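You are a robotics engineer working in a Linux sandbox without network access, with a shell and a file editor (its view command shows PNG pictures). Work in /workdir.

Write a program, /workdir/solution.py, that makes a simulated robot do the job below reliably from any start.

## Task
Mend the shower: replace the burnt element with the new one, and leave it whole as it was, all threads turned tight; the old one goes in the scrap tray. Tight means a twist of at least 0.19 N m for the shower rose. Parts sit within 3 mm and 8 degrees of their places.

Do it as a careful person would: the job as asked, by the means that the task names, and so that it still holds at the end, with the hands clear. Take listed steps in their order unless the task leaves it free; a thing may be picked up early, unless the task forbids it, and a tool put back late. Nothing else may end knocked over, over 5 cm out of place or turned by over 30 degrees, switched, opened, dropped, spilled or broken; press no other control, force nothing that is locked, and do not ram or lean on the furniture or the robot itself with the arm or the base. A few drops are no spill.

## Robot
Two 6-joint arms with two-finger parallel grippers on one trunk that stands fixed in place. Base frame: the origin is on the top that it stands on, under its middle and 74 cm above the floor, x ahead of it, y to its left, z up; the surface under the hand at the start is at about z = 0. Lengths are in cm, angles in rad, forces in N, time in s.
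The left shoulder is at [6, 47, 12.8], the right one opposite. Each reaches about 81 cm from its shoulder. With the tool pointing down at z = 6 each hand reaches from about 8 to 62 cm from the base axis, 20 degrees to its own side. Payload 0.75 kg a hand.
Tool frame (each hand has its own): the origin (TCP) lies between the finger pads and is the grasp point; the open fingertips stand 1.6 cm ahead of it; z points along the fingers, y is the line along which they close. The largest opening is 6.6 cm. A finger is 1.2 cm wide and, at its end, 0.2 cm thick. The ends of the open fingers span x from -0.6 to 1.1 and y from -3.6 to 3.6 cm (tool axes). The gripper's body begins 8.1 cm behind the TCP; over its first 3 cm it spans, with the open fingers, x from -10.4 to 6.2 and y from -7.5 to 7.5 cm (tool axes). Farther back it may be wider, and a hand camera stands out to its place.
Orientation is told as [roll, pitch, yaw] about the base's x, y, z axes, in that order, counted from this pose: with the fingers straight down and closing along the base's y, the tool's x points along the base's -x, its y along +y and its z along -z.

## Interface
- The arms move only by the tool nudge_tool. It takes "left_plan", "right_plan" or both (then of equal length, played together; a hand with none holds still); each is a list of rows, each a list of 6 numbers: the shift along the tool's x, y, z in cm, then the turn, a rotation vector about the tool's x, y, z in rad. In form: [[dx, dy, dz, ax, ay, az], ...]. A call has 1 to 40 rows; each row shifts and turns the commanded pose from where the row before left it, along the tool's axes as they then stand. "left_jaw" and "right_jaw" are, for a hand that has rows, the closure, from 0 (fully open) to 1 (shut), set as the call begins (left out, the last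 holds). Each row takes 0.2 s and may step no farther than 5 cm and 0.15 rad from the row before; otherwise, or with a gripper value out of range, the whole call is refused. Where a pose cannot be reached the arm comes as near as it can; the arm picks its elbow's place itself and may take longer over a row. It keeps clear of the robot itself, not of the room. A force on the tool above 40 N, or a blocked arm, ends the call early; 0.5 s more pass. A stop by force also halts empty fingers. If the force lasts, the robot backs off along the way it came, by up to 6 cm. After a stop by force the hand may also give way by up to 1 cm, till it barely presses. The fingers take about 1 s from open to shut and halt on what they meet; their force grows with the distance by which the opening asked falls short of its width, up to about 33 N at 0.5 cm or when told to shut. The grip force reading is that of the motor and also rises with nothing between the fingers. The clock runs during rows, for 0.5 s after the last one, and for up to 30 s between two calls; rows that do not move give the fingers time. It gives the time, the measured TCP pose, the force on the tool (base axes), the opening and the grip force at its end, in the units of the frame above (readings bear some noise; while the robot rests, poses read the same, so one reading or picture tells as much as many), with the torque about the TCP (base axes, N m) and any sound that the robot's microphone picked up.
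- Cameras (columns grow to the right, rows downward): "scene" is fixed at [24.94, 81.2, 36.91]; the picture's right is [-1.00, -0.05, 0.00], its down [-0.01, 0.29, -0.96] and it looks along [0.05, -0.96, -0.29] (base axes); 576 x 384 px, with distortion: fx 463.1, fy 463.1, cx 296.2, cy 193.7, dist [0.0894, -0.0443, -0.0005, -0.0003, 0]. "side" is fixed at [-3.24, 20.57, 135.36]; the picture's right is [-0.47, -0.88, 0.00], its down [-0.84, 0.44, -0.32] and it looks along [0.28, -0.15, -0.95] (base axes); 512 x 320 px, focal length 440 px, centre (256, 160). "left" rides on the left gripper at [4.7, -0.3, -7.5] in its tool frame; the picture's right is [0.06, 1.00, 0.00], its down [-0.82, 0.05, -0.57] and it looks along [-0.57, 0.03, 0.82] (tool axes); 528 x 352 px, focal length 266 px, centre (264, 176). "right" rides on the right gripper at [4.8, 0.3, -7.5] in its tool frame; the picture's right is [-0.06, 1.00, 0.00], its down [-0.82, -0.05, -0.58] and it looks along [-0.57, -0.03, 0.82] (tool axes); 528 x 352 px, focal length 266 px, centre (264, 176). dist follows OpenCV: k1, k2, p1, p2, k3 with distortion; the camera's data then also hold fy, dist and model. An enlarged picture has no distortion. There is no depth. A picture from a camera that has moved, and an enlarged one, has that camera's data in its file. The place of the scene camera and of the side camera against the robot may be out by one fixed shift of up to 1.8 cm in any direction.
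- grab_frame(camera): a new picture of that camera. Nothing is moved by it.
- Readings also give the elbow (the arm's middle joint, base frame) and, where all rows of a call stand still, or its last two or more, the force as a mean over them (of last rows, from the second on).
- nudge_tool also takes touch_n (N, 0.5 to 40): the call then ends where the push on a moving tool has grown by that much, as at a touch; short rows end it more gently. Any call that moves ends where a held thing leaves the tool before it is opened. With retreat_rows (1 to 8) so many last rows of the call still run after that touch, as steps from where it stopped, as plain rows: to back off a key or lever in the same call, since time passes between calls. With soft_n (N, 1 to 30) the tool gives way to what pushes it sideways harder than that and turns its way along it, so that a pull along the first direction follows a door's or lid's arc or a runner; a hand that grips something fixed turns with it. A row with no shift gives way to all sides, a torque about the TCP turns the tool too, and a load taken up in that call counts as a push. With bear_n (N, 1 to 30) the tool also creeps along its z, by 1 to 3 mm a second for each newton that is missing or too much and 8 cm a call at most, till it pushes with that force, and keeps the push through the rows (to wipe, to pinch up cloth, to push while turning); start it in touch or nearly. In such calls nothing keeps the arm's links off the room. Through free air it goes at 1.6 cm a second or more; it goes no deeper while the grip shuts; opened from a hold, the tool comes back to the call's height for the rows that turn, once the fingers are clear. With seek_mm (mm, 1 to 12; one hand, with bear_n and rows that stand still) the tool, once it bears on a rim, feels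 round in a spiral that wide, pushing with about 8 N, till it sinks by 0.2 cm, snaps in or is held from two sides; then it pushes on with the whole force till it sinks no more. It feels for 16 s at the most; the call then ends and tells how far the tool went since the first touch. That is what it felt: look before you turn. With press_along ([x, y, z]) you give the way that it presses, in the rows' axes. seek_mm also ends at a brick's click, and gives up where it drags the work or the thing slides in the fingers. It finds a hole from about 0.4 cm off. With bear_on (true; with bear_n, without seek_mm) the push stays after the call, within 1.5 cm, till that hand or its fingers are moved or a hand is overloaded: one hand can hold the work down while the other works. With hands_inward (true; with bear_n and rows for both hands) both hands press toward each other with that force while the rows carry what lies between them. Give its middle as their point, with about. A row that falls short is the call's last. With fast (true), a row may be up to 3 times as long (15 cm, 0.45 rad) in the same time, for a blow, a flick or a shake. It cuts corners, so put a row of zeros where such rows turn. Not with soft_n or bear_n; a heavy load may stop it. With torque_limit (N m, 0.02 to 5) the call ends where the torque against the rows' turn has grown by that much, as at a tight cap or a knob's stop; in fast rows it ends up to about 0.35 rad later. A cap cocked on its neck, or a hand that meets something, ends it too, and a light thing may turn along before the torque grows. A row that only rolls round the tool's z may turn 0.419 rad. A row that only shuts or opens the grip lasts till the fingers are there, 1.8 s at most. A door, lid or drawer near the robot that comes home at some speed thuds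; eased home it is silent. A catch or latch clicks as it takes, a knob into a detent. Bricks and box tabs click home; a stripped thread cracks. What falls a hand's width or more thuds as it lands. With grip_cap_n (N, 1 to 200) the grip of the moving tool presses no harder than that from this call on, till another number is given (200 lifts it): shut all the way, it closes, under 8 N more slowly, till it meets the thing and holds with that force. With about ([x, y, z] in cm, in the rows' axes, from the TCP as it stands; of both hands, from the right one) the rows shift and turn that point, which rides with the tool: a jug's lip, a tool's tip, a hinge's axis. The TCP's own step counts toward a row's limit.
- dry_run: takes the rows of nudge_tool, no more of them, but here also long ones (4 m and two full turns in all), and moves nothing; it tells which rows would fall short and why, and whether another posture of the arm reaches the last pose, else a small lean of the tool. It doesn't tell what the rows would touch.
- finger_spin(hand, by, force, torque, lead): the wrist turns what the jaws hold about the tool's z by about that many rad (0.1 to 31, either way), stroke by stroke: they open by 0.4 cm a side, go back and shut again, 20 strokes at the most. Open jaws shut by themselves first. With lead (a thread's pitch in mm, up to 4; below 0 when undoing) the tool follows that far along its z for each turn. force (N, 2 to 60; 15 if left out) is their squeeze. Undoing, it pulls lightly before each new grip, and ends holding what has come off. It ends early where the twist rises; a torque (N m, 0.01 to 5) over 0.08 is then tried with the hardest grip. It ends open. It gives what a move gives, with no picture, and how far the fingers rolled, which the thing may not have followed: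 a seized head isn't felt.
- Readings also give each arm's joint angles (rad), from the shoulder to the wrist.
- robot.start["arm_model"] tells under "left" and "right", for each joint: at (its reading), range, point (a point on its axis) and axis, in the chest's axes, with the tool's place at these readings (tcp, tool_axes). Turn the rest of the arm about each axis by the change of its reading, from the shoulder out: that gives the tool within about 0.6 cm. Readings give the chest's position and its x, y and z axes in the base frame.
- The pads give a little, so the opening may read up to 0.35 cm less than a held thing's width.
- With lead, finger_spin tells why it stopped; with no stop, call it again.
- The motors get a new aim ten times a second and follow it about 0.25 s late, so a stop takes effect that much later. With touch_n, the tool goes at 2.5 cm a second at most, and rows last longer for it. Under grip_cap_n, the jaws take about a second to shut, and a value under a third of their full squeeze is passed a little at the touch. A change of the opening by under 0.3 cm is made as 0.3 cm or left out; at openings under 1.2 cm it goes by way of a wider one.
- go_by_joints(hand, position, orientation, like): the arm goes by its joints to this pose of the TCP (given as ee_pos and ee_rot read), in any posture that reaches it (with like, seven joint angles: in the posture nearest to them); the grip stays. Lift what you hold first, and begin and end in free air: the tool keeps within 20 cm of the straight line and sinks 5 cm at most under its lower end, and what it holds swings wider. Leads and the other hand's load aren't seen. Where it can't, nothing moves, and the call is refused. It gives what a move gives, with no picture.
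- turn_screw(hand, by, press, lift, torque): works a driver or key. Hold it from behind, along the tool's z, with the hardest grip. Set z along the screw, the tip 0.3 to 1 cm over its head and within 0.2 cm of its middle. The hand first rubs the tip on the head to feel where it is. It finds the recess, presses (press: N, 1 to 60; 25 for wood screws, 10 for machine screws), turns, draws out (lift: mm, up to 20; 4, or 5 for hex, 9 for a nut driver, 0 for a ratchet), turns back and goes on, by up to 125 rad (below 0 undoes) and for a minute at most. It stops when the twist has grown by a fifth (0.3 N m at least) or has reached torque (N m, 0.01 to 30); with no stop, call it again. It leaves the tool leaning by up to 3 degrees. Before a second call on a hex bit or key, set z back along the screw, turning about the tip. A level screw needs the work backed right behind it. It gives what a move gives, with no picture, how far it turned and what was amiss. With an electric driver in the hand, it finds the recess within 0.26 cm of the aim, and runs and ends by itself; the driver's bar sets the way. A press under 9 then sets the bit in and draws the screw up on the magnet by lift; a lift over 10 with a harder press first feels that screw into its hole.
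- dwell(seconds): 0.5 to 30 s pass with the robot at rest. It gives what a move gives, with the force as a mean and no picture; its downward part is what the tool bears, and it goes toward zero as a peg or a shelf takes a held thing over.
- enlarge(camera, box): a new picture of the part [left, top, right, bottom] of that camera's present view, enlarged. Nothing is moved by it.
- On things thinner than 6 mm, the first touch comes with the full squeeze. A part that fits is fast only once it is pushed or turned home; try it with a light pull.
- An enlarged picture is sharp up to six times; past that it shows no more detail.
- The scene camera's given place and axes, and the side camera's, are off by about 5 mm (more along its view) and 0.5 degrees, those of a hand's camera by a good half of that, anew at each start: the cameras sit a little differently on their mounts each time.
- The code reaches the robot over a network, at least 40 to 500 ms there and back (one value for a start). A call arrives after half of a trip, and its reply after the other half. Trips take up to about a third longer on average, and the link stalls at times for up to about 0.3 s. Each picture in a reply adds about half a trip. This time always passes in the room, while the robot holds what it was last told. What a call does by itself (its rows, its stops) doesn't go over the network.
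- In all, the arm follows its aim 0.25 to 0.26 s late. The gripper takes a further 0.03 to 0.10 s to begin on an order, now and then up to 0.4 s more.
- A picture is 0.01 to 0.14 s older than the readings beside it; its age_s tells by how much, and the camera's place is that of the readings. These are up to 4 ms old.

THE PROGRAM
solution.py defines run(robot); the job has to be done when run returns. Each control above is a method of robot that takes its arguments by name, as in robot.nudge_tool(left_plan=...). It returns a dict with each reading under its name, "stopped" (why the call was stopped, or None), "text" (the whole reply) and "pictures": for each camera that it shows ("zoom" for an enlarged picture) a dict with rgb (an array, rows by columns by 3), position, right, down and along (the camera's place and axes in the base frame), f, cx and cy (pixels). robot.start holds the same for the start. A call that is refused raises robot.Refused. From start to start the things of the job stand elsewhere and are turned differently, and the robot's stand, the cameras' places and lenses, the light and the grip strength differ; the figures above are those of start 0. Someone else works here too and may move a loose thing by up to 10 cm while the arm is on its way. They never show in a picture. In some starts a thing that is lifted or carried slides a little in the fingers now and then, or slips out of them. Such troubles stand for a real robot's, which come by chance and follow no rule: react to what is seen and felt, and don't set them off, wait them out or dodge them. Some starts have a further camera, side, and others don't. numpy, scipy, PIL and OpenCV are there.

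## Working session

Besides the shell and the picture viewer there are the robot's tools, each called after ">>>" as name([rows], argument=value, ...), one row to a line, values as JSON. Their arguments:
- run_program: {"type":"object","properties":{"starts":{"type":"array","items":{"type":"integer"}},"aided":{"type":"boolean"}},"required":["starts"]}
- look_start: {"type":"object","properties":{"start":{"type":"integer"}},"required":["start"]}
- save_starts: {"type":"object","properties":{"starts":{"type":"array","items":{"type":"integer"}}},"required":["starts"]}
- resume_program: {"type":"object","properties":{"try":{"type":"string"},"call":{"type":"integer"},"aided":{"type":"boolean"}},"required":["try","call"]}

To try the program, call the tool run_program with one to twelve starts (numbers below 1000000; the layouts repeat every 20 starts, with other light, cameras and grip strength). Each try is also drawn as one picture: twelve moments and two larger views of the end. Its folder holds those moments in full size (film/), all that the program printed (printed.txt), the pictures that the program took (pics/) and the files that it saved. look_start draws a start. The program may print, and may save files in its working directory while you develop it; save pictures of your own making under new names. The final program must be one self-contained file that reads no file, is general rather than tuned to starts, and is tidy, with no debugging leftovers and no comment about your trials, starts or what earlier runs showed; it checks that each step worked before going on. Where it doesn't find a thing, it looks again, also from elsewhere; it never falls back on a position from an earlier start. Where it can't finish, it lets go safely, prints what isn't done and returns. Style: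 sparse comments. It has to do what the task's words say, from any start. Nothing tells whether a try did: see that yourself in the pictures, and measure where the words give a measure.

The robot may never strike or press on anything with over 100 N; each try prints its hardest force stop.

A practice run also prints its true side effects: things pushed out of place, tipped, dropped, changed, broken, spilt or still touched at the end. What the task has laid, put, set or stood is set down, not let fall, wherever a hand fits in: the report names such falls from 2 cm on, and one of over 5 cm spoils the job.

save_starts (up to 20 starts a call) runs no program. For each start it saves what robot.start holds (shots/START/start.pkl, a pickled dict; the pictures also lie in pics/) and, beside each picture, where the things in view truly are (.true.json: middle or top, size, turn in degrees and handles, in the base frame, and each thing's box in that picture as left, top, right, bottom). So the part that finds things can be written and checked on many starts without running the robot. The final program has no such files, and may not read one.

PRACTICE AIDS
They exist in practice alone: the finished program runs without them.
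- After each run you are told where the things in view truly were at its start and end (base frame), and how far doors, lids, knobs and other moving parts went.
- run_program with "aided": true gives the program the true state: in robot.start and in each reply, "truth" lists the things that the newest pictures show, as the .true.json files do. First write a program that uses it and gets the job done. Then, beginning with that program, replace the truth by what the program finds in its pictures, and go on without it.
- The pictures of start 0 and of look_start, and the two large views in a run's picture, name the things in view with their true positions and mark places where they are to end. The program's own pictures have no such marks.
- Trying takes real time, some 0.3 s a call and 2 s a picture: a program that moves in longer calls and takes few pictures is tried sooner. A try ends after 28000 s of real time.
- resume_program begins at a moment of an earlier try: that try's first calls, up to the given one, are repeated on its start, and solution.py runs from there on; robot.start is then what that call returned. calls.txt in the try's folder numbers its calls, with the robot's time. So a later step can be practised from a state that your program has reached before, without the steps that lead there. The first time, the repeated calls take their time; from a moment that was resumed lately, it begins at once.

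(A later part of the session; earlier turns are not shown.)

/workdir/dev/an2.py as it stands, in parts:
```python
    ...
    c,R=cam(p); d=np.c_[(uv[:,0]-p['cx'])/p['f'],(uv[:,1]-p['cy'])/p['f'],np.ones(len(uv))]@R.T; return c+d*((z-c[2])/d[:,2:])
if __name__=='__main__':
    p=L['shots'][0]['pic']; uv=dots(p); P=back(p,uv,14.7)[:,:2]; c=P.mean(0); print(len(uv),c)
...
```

View /workdir/pics/m.png

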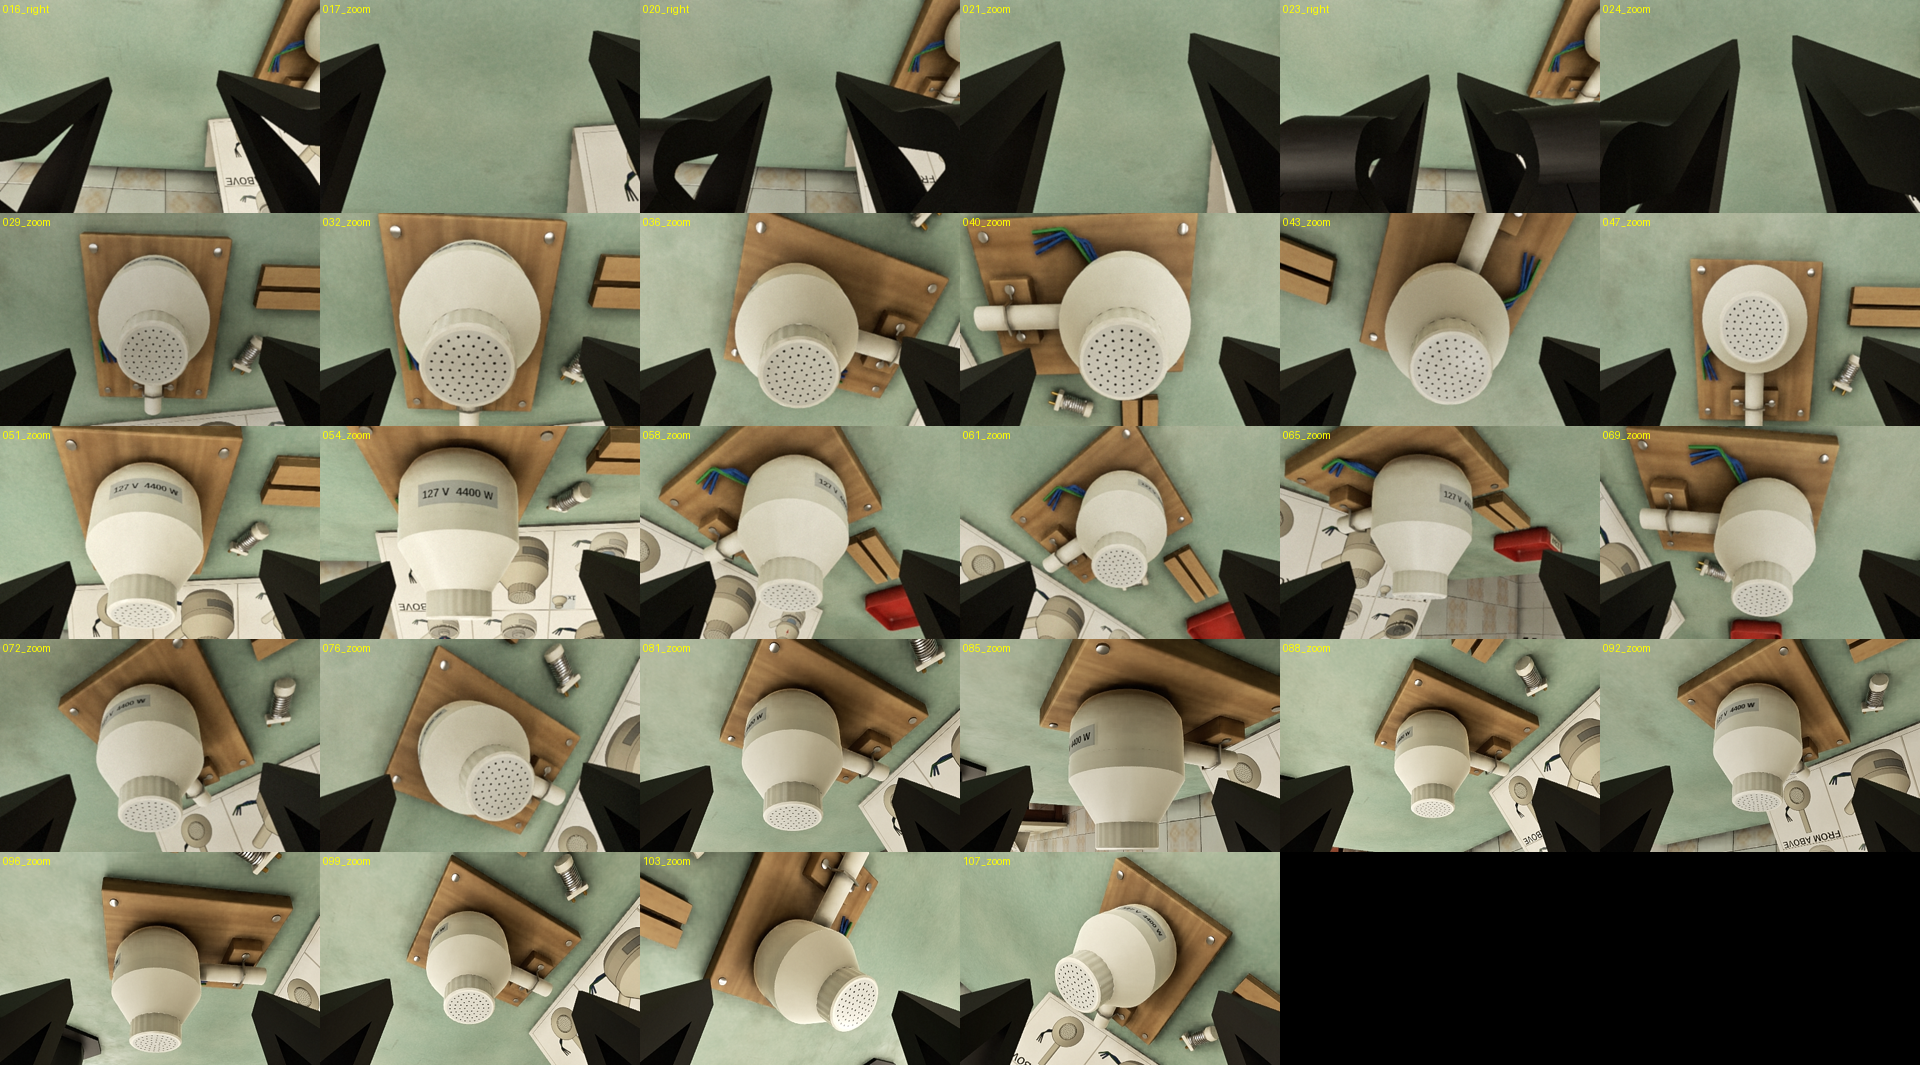

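```bash
cd /workdir; mkdir -p src; cat > src/a_geom.py <<'EOF'
"""Mends an electric shower: swaps its burnt element for the new one.

Lengths are in cm. Poses are 4x4 matrices. The hand cameras find every part by
fitting its known outline to the picture.
"""
import cv2
import numpy as np
from scipy import ndimage
from scipy.optimize import least_squares
from scipy.spatial import cKDTree
from scipy.spatial.transform import Rotation

X, Y, Z = np.eye(3)
TOOL_DOWN = np.diag([-1.0, 1.0, -1.0])


class Trouble(Exception):
    """A step did not work."""


# ---------------------------------------------------------------- geometry

def rot(vector):
    return cv2.Rodrigues(np.asarray(vector, float).reshape(3))[0]


def rotvec(matrix):
    return Rotation.from_matrix(matrix[:3, :3]).as_rotvec()


def frame(place=(0, 0, 0), axes=np.eye(3)):
    T = np.eye(4)
    T[:3, :3], T[:3, 3] = axes, place
    return T


def inv(T):
    return frame(-T[:3, :3].T @ T[:3, 3], T[:3, :3].T)


def apply(T, points):
    return np.asarray(points, float) @ T[:3, :3].T + T[:3, 3]


def twist(x):
    return frame(x[:3], rot(x[3:6]))


def untwist(T):
    return np.r_[T[:3, 3], rotvec(T)]


def shifted(T, by):
    return frame(T[:3, 3] + by, T[:3, :3])


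def unit(v):
    return v / np.maximum(np.linalg.norm(v, axis=-1, keepdims=True), 1e-9)


def length(v):
    return float(np.linalg.norm(v))


def wrap(angle, period=2 * np.pi):
    return (angle + period / 2) % period - period / 2


def heading(v):
    return float(np.arctan2(v[1], v[0]))


def level(angle):
    return np.array([np.cos(angle), np.sin(angle), 0.0])


def angle_between(a, b):
    return float(np.arccos(np.clip(unit(a) @ unit(b), -1, 1)))


def turn_onto(a, b):
    """The smallest rotation that takes direction a to direction b."""
    return rot(unit(np.cross(a, b)) * angle_between(a, b))


def tool_axes(azimuth, lean=0.0, roll=0.0):
    """Fingers down, their tips swung by lean toward azimuth, then rolled."""
    return rot(Z * azimuth) @ rot(-Y * lean) @ TOOL_DOWN @ rot(Z * roll)

EOF
cat > src/b_view.py <<'EOF'

# ---------------------------------------------------------------- pictures

class View:
    """A picture and the pose of its camera (x right, y down, z along)."""

    def __init__(self, picture, pose=None):
        self.rgb = np.asarray(picture['rgb'])
        self.height, self.width = self.rgb.shape[:2]
        self.f = picture['f']
        self.centre = np.array([picture['cx'], picture['cy']]) - 0.5
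        self.dist = picture.get('dist')
        if pose is None:
            u, _, v = np.linalg.svd(np.array([picture[k] for k in ('right', 'down', 'along')]).T)
            pose = frame(picture['position'], u @ v)
        self.pose = pose
        self.hidden = np.zeros((self.height, self.width), bool)
        self.log = np.log(cv2.GaussianBlur(self.rgb.astype(np.float32), (0, 0), 0.8) + 15)
        self._slopes = None

    def project(self, points):
        p = apply(inv(self.pose), points)
        xy = p[..., :2] / np.maximum(p[..., 2:], 0.1)
        if self.dist is not None:
            r2 = np.minimum((xy ** 2).sum(-1, keepdims=True), 1)
            xy = xy * (1 + self.dist[0] * r2 + self.dist[1] * r2 ** 2)
        return self.centre + self.f * xy

    def rays(self, pixels):
        xy = (np.asarray(pixels, float) - self.centre) / self.f
        if self.dist is not None:
            r2 = (xy ** 2).sum(-1, keepdims=True)
            xy = xy / (1 + self.dist[0] * r2 + self.dist[1] * r2 ** 2)
        return unit(np.concatenate([xy, np.ones_like(xy[..., :1])], -1)) @ self.pose[:3, :3].T

    def on_plane(self, pixels, z):
        rays, eye = self.rays(pixels), self.pose[:3, 3]
        return eye + rays * (z - eye[2]) / np.minimum(rays[..., 2:], -0.02)

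    def scale_at(self, point):
        """Pixels per cm at that point."""
        return self.f / max(apply(inv(self.pose), point)[2], 1.0)

    def shows(self, pixels, margin=2):
        u, v = np.rint(pixels[..., 0]).astype(int), np.rint(pixels[..., 1]).astype(int)
        inside = (u >= margin) & (u < self.width - margin) & (v >= margin) & (v < self.height - margin)
        return inside & ~self.hidden[np.clip(v, 0, self.height - 1), np.clip(u, 0, self.width - 1)]

    def sample(self, image, pixels):
        grid = np.asarray(pixels, np.float32).reshape(-1, pixels.shape[-2], 2)
        out = cv2.remap(image, grid, None, cv2.INTER_LINEAR, borderMode=cv2.BORDER_REPLICATE)
        return out.reshape(pixels.shape[:-1] + image.shape[2:])

    def slopes(self):
        """Picture gradients of brightness and of two colour contrasts."""
        if self._slopes is None:
            r, g, b = cv2.split(self.log)
            soft = [cv2.GaussianBlur(c, (0, 0), 1.0) for c in (2 * (r - g), 1.2 * (r + g - 2 * b))]
            image = cv2.merge([(r + g + b) / 3] + soft)
            self._slopes = [cv2.Sobel(image, cv2.CV_32F, dx, 1 - dx, scale=0.125) for dx in (1, 0)]
        return self._slopes

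    def hide(self, points, grow=0):
        """Marks the convex outline of these points as covered."""
        mask = np.zeros(self.hidden.shape, np.uint8)
        hull = cv2.convexHull(np.clip(self.project(points), -9000, 9000).astype(np.int32))
        cv2.fillConvexPoly(mask, hull, 1)
        if grow:
            cv2.polylines(mask, [hull], True, 1, 2 * int(grow) + 1)
        self.hidden |= mask > 0


# ---------------------------------------------------------------- outline fitting
# An edge is an array of rows: point, tangent, direction toward its brighter side (or zeros).

def segment(a, b, count, bright=(0, 0, 0)):
    a, b = np.array(a, float), np.array(b, float)
    points = a + (np.arange(count)[:, None] + 0.5) / count * (b - a)
    return np.hstack([points, np.tile(np.r_[unit(b - a), bright], (count, 1))])


def ring(radius, z, count, bright=0, centre=(0, 0)):
    """bright is +1 where the outside is the brighter, -1 for the inside."""
    a = np.arange(count) * 2 * np.pi / count
    out = np.c_[np.cos(a), np.sin(a), 0 * a]
    return np.hstack([out * radius + [*centre, z], np.cross(Z, out), out * bright])


def flanks(eye, low, high, count, bright=0, centre=(0, 0)):
    """The two outline edges of a cone from (radius, z) low to high, as seen from eye."""
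    (r0, z0), (r1, z1) = low, high
    middle = np.array([*centre, 0.0])
    eye = eye - middle
    cosine = (r0 + (r1 - r0) / (z1 - z0) * (eye[2] - z0)) / max(length(eye[:2]), 1e-6)
    if abs(cosine) > 0.97:
        return np.zeros((0, 9))
    sides = [level(heading(eye) + s * np.arccos(cosine)) for s in (1, -1)]
    return np.vstack([segment(middle + d * r0 + Z * z0, middle + d * r1 + Z * z1, count, d * bright)
                      for d in sides])


def box_edges(eye, low, high, spacing, outline_only=False):
    """The edges of a box that face the eye."""
    edges, ends = [], np.array([low, high], float)
    facing = np.array([eye < ends[0], eye > ends[1]])
    for k in range(3):
        i, j = (k + 1) % 3, (k + 2) % 3
        for si in (0, 1):
            for sj in (0, 1):
                faces = int(facing[si, i]) + int(facing[sj, j])
                if faces == 1 or (faces == 2 and not outline_only):
                    a = np.zeros(3)
                    a[i], a[j], a[k] = ends[si, i], ends[sj, j], ends[0, k]
                    b = a.copy()
                    b[k] = ends[1, k]
                    inset = 0.06 * (b - a)
                    edges.append(segment(a + inset, b - inset, max(2, int(length(b - a) / spacing))))
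    return np.vstack(edges) if edges else np.zeros((0, 9))


def in_lathe(points, profile, centre=(0, 0)):
    """Whether points lie inside a solid of revolution given by (radius, z) pairs."""
    radii, heights = np.array(profile).T
    radius = np.hypot(points[..., 0] - centre[0], points[..., 1] - centre[1])
    return radius < np.interp(points[..., 2], heights, radii, left=0, right=0)


def in_box(points, low, high):
    return np.all((points > low) & (points < high), -1)


def unhidden(edges, eye, solid, reach):
    steps = 0.12 + reach * np.linspace(0, 1, 48) ** 1.5
    path = edges[:, None, :3] + unit(eye - edges[:, :3])[:, None] * steps[:, None]
    return edges[~solid(path).any(1)]


def outline(view, model, pose):
    """The model's visible edges with their pixels, normals and expected contrast signs."""
    edges = model(apply(inv(pose), view.pose[:3, 3]))
    pixels = view.project(apply(pose, edges[:, :3]))
    along = view.project(apply(pose, edges[:, :3] + 0.01 * edges[:, 3:6])) - pixels
    normals = unit(along[:, ::-1] * [1, -1])
    toward = view.project(apply(pose, edges[:, :3] + 0.01 * edges[:, 6:9])) - pixels
    return edges, pixels, normals, np.sign((toward * normals).sum(1))


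def contrast(view, pixels, normals, signs):
    """Edge strength across the normals; pixels has one row of places for each edge point."""
    gx, gy = (view.sample(g, pixels) for g in view.slopes())
    nx, ny = normals[:, 0, None, None], normals[:, 1, None, None]
    across, along = gx * nx + gy * ny, gy * nx - gx * ny
    strength = np.linalg.norm(across, axis=-1) - 0.7 * np.linalg.norm(along, axis=-1)
    wrong = across[..., 0] * signs[:, None] < 0
    return np.where(wrong | ~view.shows(pixels), 0, np.maximum(strength, 0))


def match_edges(view, model, pose, reach):
    """Looks for each visible edge point within reach pixels across the edge."""
    edges, pixels, normals, signs = outline(view, model, pose)
    seen = view.shows(pixels, 3)
    edges, pixels, normals, signs = edges[seen], pixels[seen], normals[seen], signs[seen]
    if not len(edges):
        return edges, pixels, normals, np.zeros(0)
    steps = np.arange(-reach - 1, reach + 1.01, 0.5)
    c = contrast(view, pixels[:, None] + normals[:, None] * steps[:, None], normals, signs)
    before, here, after = c[:, :-2], c[:, 1:-1], c[:, 2:]
    merit = here / (here + 0.04) * np.exp(-0.5 * (steps[1:-1] / reach) ** 2)
    merit[(here < before) | (here < after)] = 0
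    rows, best = np.arange(len(c)), merit.argmax(1)
    b, h, a = before[rows, best], here[rows, best], after[rows, best]
    offset = steps[1:-1][best] + 0.25 * np.clip((a - b) / np.maximum(2 * h - a - b, 1e-6), -1, 1)
    weights = np.where((merit[rows, best] > 0) & (h > 0.008), h / (h + 0.02), 0)
    return edges, pixels + normals * offset[:, None], normals, weights


class Fit:
    def __init__(self, pose, support, count):
        self.pose, self.support, self.count = pose, support, count


def fit_outline(view, model, pose, spread, reaches=(8, 5, 3, 2), prior=None):
    """Refines a pose on the picture's edges; spread is how far it may be from prior, in its own axes."""
    prior = pose if prior is None else prior
    spread = np.asarray(spread, float)
    for reach in reaches:
        edges, found, normals, weights = match_edges(view, model, pose, reach)
        if np.count_nonzero(weights) < 10:
            return Fit(pose, 0.0, len(edges))
        for _ in range(4):
            def misses(x):
                return ((view.project(apply(pose @ twist(x), edges[:, :3])) - found) * normals).sum(1)
            miss = misses(np.zeros(6))
            slope = np.array([misses(step) - miss for step in np.eye(6) * 1e-4]).T * 1e4
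            w = 0.5 * weights / (1 + (miss / (0.35 * reach)) ** 2) ** 2
            normal = slope.T @ (slope * w[:, None]) + np.diag(spread ** -2)
            pull = slope.T @ (w * miss) + untwist(inv(prior) @ pose) / spread ** 2
            pose = pose @ twist(-np.linalg.solve(normal, pull))
    edges, found, normals, weights = match_edges(view, model, pose, 2)
    miss = ((view.project(apply(pose, edges[:, :3])) - found) * normals).sum(1)
    return Fit(pose, float(np.mean((weights > 0.4) & (abs(miss) < 1.3))) if len(edges) else 0.0, len(edges))


def search_outline(view, model, poses, reach, keep=3):
    """Slides each pose across the picture by up to reach cm; gives the best placings."""
    results = []
    for pose in poses:
        _, pixels, normals, signs = outline(view, model, pose)
        if len(pixels) < 10:
            continue
        pick = slice(None, None, max(1, len(pixels) // 120))
        scale = view.scale_at(pose[:3, 3])
        steps = np.arange(-reach * scale, reach * scale + 0.1, max(2.0, reach * scale / 22))
        moves = np.stack(np.meshgrid(steps, steps), -1).reshape(-1, 2)
        c = contrast(view, pixels[pick, None] + moves, normals[pick], signs[pick])
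        score = (c / (c + 0.02)).mean(0)
        eye, spot = view.pose[:3, 3], view.project(pose[:3, 3])
        swing = turn_onto(view.rays(spot), view.rays(spot + moves[score.argmax()]))
        results.append((score.max(), frame(eye + swing @ (pose[:3, 3] - eye), pose[:3, :3])))
    return [pose for _, pose in sorted(results, key=lambda r: -r[0])[:keep]]

EOF
cat > dev/lib.py <<'EOF'
import glob, pickle, sys, os
src=''.join(open(f).read() for f in sorted(glob.glob('/workdir/src/*.py')))
exec(compile(src,'<src>','exec'))
np.set_printoptions(precision=3, suppress=True, linewidth=200)
def load(run): return pickle.load(open(glob.glob(f'/workdir/runs/{run}*/log.pkl')[0],'rb'))
def readpose(r,h): return frame(r[h+'_ee_pos'], Rotation.from_euler('xyz', r[h+'_ee_rot']).as_matrix()@TOOL_DOWN)
def draw(view, model=None, pose=None, img=None, color=(255,0,255), k=1):
    if img is None:
        img=view.rgb.copy(); img[view.hidden]=img[view.hidden]//2+np.uint8([0,0,90])
        if k!=1: img=cv2.resize(img,None,fx=k,fy=k,interpolation=cv2.INTER_CUBIC)
    if model is not None:
        e,px,n,s=outline(view,model,pose)
        for p in px[view.shows(px)]: cv2.circle(img,(int(round((p[0]+.5)*k-.5)),int(round((p[1]+.5)*k-.5))),1 if k>1 else 0,color,-1); 
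        if k==1:
            for p in px[view.shows(px)]: img[int(round(p[1])):int(round(p[1]))+2,int(round(p[0])):int(round(p[0]))+2]=color
    return img
def sheet(ims, out='/workdir/pics/m.png', cols=3, w=None):
    if w: ims=[cv2.resize(i,(w,int(w*2/3)),interpolation=cv2.INTER_AREA) for i in ims]
    h,w=max(i.shape[0] for i in ims),max(i.shape[1] for i in ims); rows=(len(ims)+cols-1)//cols
    W=np.zeros((rows*h,cols*w,3),np.uint8)
    for k,i in enumerate(ims): W[k//cols*h:k//cols*h+i.shape[0],k%cols*w:k%cols*w+i.shape[1]]=i
    cv2.imwrite(out,W[...,::-1])
def label(img,t): 
    img=np.ascontiguousarray(img); cv2.putText(img,str(t),(4,16),0,0.5,(0,0,0),3); cv2.putText(img,str(t),(4,16),0,0.5,(255,255,0),1); return img
EOF
cat > dev/f1.py <<'EOF'
from lib import *
L=load('014_start1'); ims=[]
for s in L['shots']:
    if s['tag']=='finger' and s['cam']=='right' and s['box'] is None:
        im=(255*(s['pic']['rgb']/255.)**0.45).astype(np.uint8); ims.append(cv2.resize(im,None,fx=1.25,fy=1.25))
        print(s['r']['right_grip_width'], inv(readpose(s['r'],'right'))@View(s['pic']).pose)
sheet(ims,cols=3)
EOF
cd dev; python3 f1.py
```

```text
6.59 [[-0.06  -0.817 -0.573  4.684]
 [ 0.998 -0.05  -0.035  0.251]
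 [-0.    -0.574  0.819 -7.555]
 [ 0.     0.     0.     1.   ]]
3.99 [[-0.061 -0.817 -0.573  4.684]
 [ 0.998 -0.05  -0.035  0.251]
 [-0.    -0.574  0.819 -7.545]
 [ 0.     0.     0.     1.   ]]
1.7 [[-0.061 -0.817 -0.574  4.704]
 [ 0.998 -0.05  -0.035  0.261]
 [-0.    -0.575  0.818 -7.565]
 [ 0.     0.     0.     1.   ]]
```

View /workdir/pics/m.png

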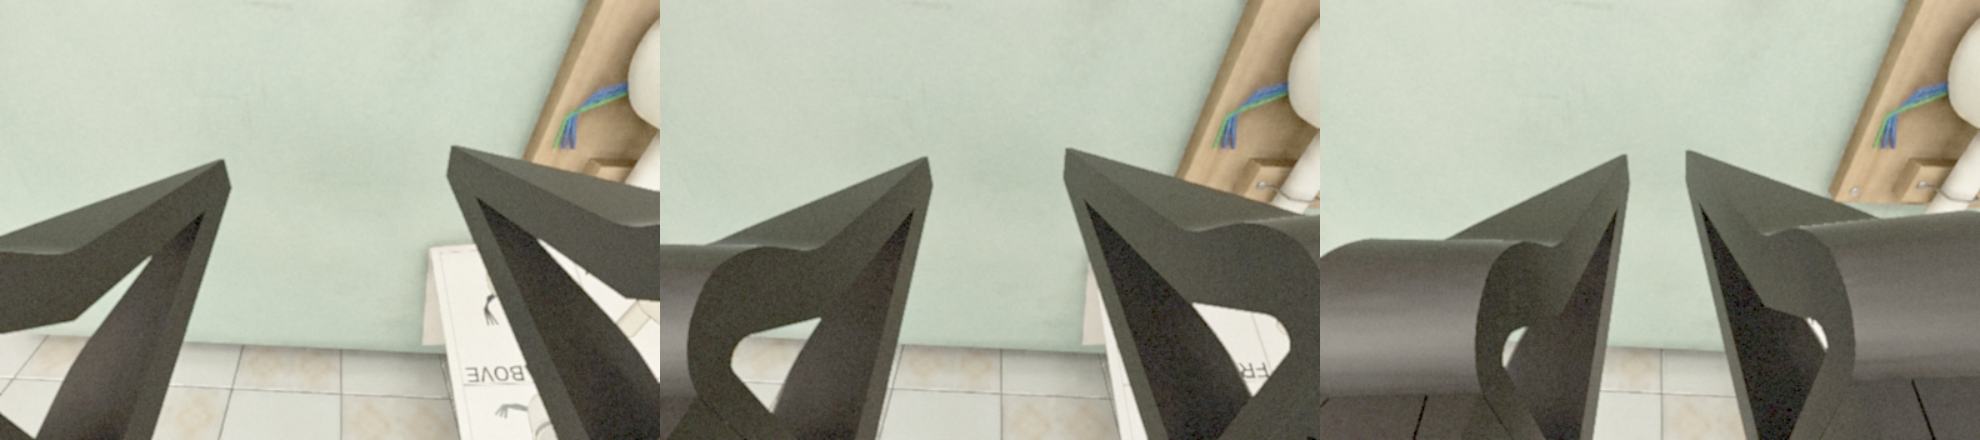

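```bash
cd /workdir; cat > dev/f2.py <<'EOF'
from lib import *
def fingers(w, d):
    a,b,c,t,zt,xt,xl=d
    def model(eye):
        E=[]
        for s in (1,-1):
            y=s*w/2
            E.append(segment((-xl+.1,y,zt),(xt-.1,y,zt),10,(0,-s,0)))
            E.append(segment((-xl-0.05*(a-xl),y,zt-0.05*(zt+2.5)),(-a,y,-2.5),24,(0,-s,0)))
            E.append(segment(np.array([xt,y+s*t,zt])*.93+.07*np.array([b,y+s*c,-1.2]),(b,y+s*c,-1.2),24,(1,0,0.3)))
        return np.vstack(E)
    return model
if __name__=='__main__':
    data=[]
    for run in ('014_start0','014_start1','014_start3'):
        for s in load(run)['shots']:
            if s['tag']=='finger' and s['box'] is not None:
                v=View(s['pic']); v.pose=inv(readpose(s['r'],s['cam']))@v.pose; data.append((run+s['cam'],v,s['r'][s['cam']+'_grip_width']))
    keys=sorted({d[0] for d in data}); d=np.array([1.9,1.5,1.2,0.15,1.6,0.6,0.6]); P={k:np.zeros(6) for k in keys}
    for k,v,w in data:
        if w>6:
            p=search_outline(v,fingers(w,d),[np.eye(4)],0.6)[0]; P[k]=untwist(fit_outline(v,fingers(w,d),p,[.3,.3,.3,.005,.005,.005],(14,8,5)).pose)
    for reach in (14,10,6,4,3):
        M=[]
        for k,v,w in data:
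            e0=fingers(w,d)(None); e,f,n,wt=match_edges(v,fingers(w,d),twist(P[k]),reach); idx=cKDTree(e0[:,:3]).query(e[:,:3])[1]; M.append((idx,f,n,wt))
        def res(x):
            dd=np.r_[x[:4],1.6,0.6,x[4]]; out=[]
            for (k,v,w),(idx,f,n,wt) in zip(data,M):
                p=x[5+6*keys.index(k):][:6]; out.append(wt*((v.project(apply(twist(p),fingers(w,dd)(None)[idx,:3]))-f)*n).sum(1))
            return np.concatenate(out+[x[5:]/np.tile([.3,.3,.3,.004,.004,.004],len(keys))])
        r=least_squares(res,np.r_[d[:4],d[6],np.concatenate([P[k] for k in keys])],loss='cauchy',f_scale=reach*.3,max_nfev=15)
        d=np.r_[r.x[:4],1.6,.6,r.x[4]]; P={k:r.x[5+6*i:][:6] for i,k in enumerate(keys)}
    print(d,np.median(abs(r.fun)))
    for k in keys: print(k,P[k][:3],np.degrees(P[k][3:]), [v.pose[:3,3] for kk,v,w in data if kk==k][0])
    sheet([draw(v,fingers(w,d),twist(P[k])) for k,v,w in data[9:12]])
EOF
cd dev; python3 f2.py
```

```text
[1.077 1.175 1.355 0.17  1.6   0.6   0.363] 0.2242434712566325
014_start0left [0.218 0.205 0.02 ] [-0.474 -0.311 -0.677] [ 4.724 -0.284 -7.585]
014_start0right [ 0.363 -0.08  -0.425] [ 0.152 -0.03  -0.046] [ 4.745  0.19  -7.554]
014_start1left [ 0.019  0.201 -0.05 ] [-0.497  0.236  0.124] [ 4.714 -0.223 -7.582]
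014_start1right [ 0.157  0.194 -0.151] [-0.021 -0.016 -0.073] [ 4.694  0.251 -7.555]
014_start3left [ 0.024 -0.205  0.016] [ 0.135 -0.041 -0.025] [ 4.707 -0.319 -7.561]
014_start3right [ 0.671 -0.017  0.011] [ 0.262  0.176 -0.166] [ 4.826  0.211 -7.547]
```

View /workdir/pics/m.png

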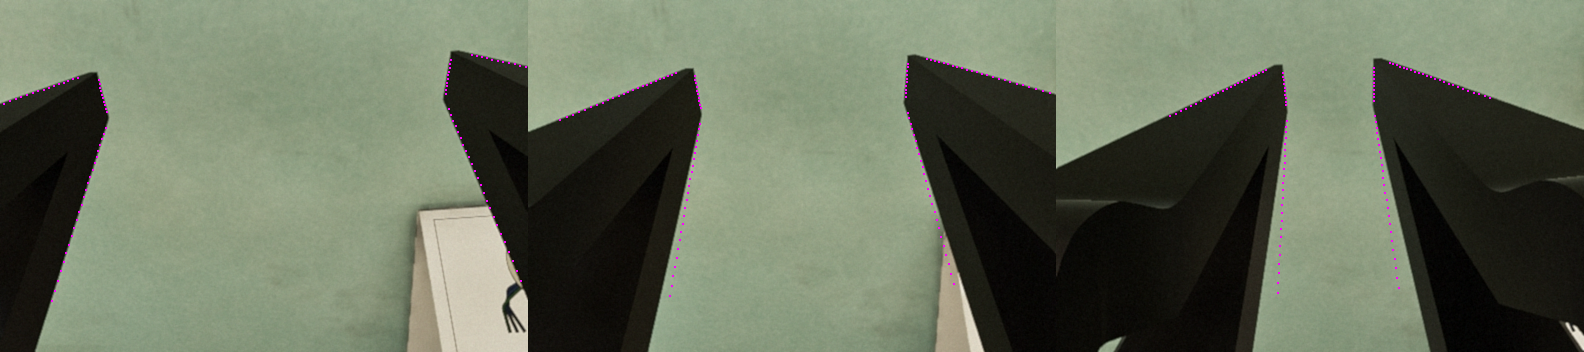

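```bash
cd /workdir; ls; ls dev src runs; wc -l dev/* src/*
```

```text
dev
pics
runs
shots
solution.py
src
start0
dev:
an1.py
an2.py
an3.py
base0.py
ctl0.py
f1.py
f2.py
kin.py
lib.py
mont.py

runs:
002_start0
003_start0
004_start0
005_start0
006_start0
006_start21
006_start42
007_start0
008_start0
009_start0
010_start0
011_start0
012_start0
013_start0
014_start0
014_start1
014_start3

src:
a_geom.py
b_view.py
   12 dev/an1.py
   21 dev/an2.py
   15 dev/an3.py
   60 dev/base0.py
   74 dev/ctl0.py
    7 dev/f1.py
   36 dev/f2.py
   26 dev/kin.py
   24 dev/lib.py
   11 dev/mont.py
   89 src/a_geom.py
  221 src/b_view.py
  596 total
```

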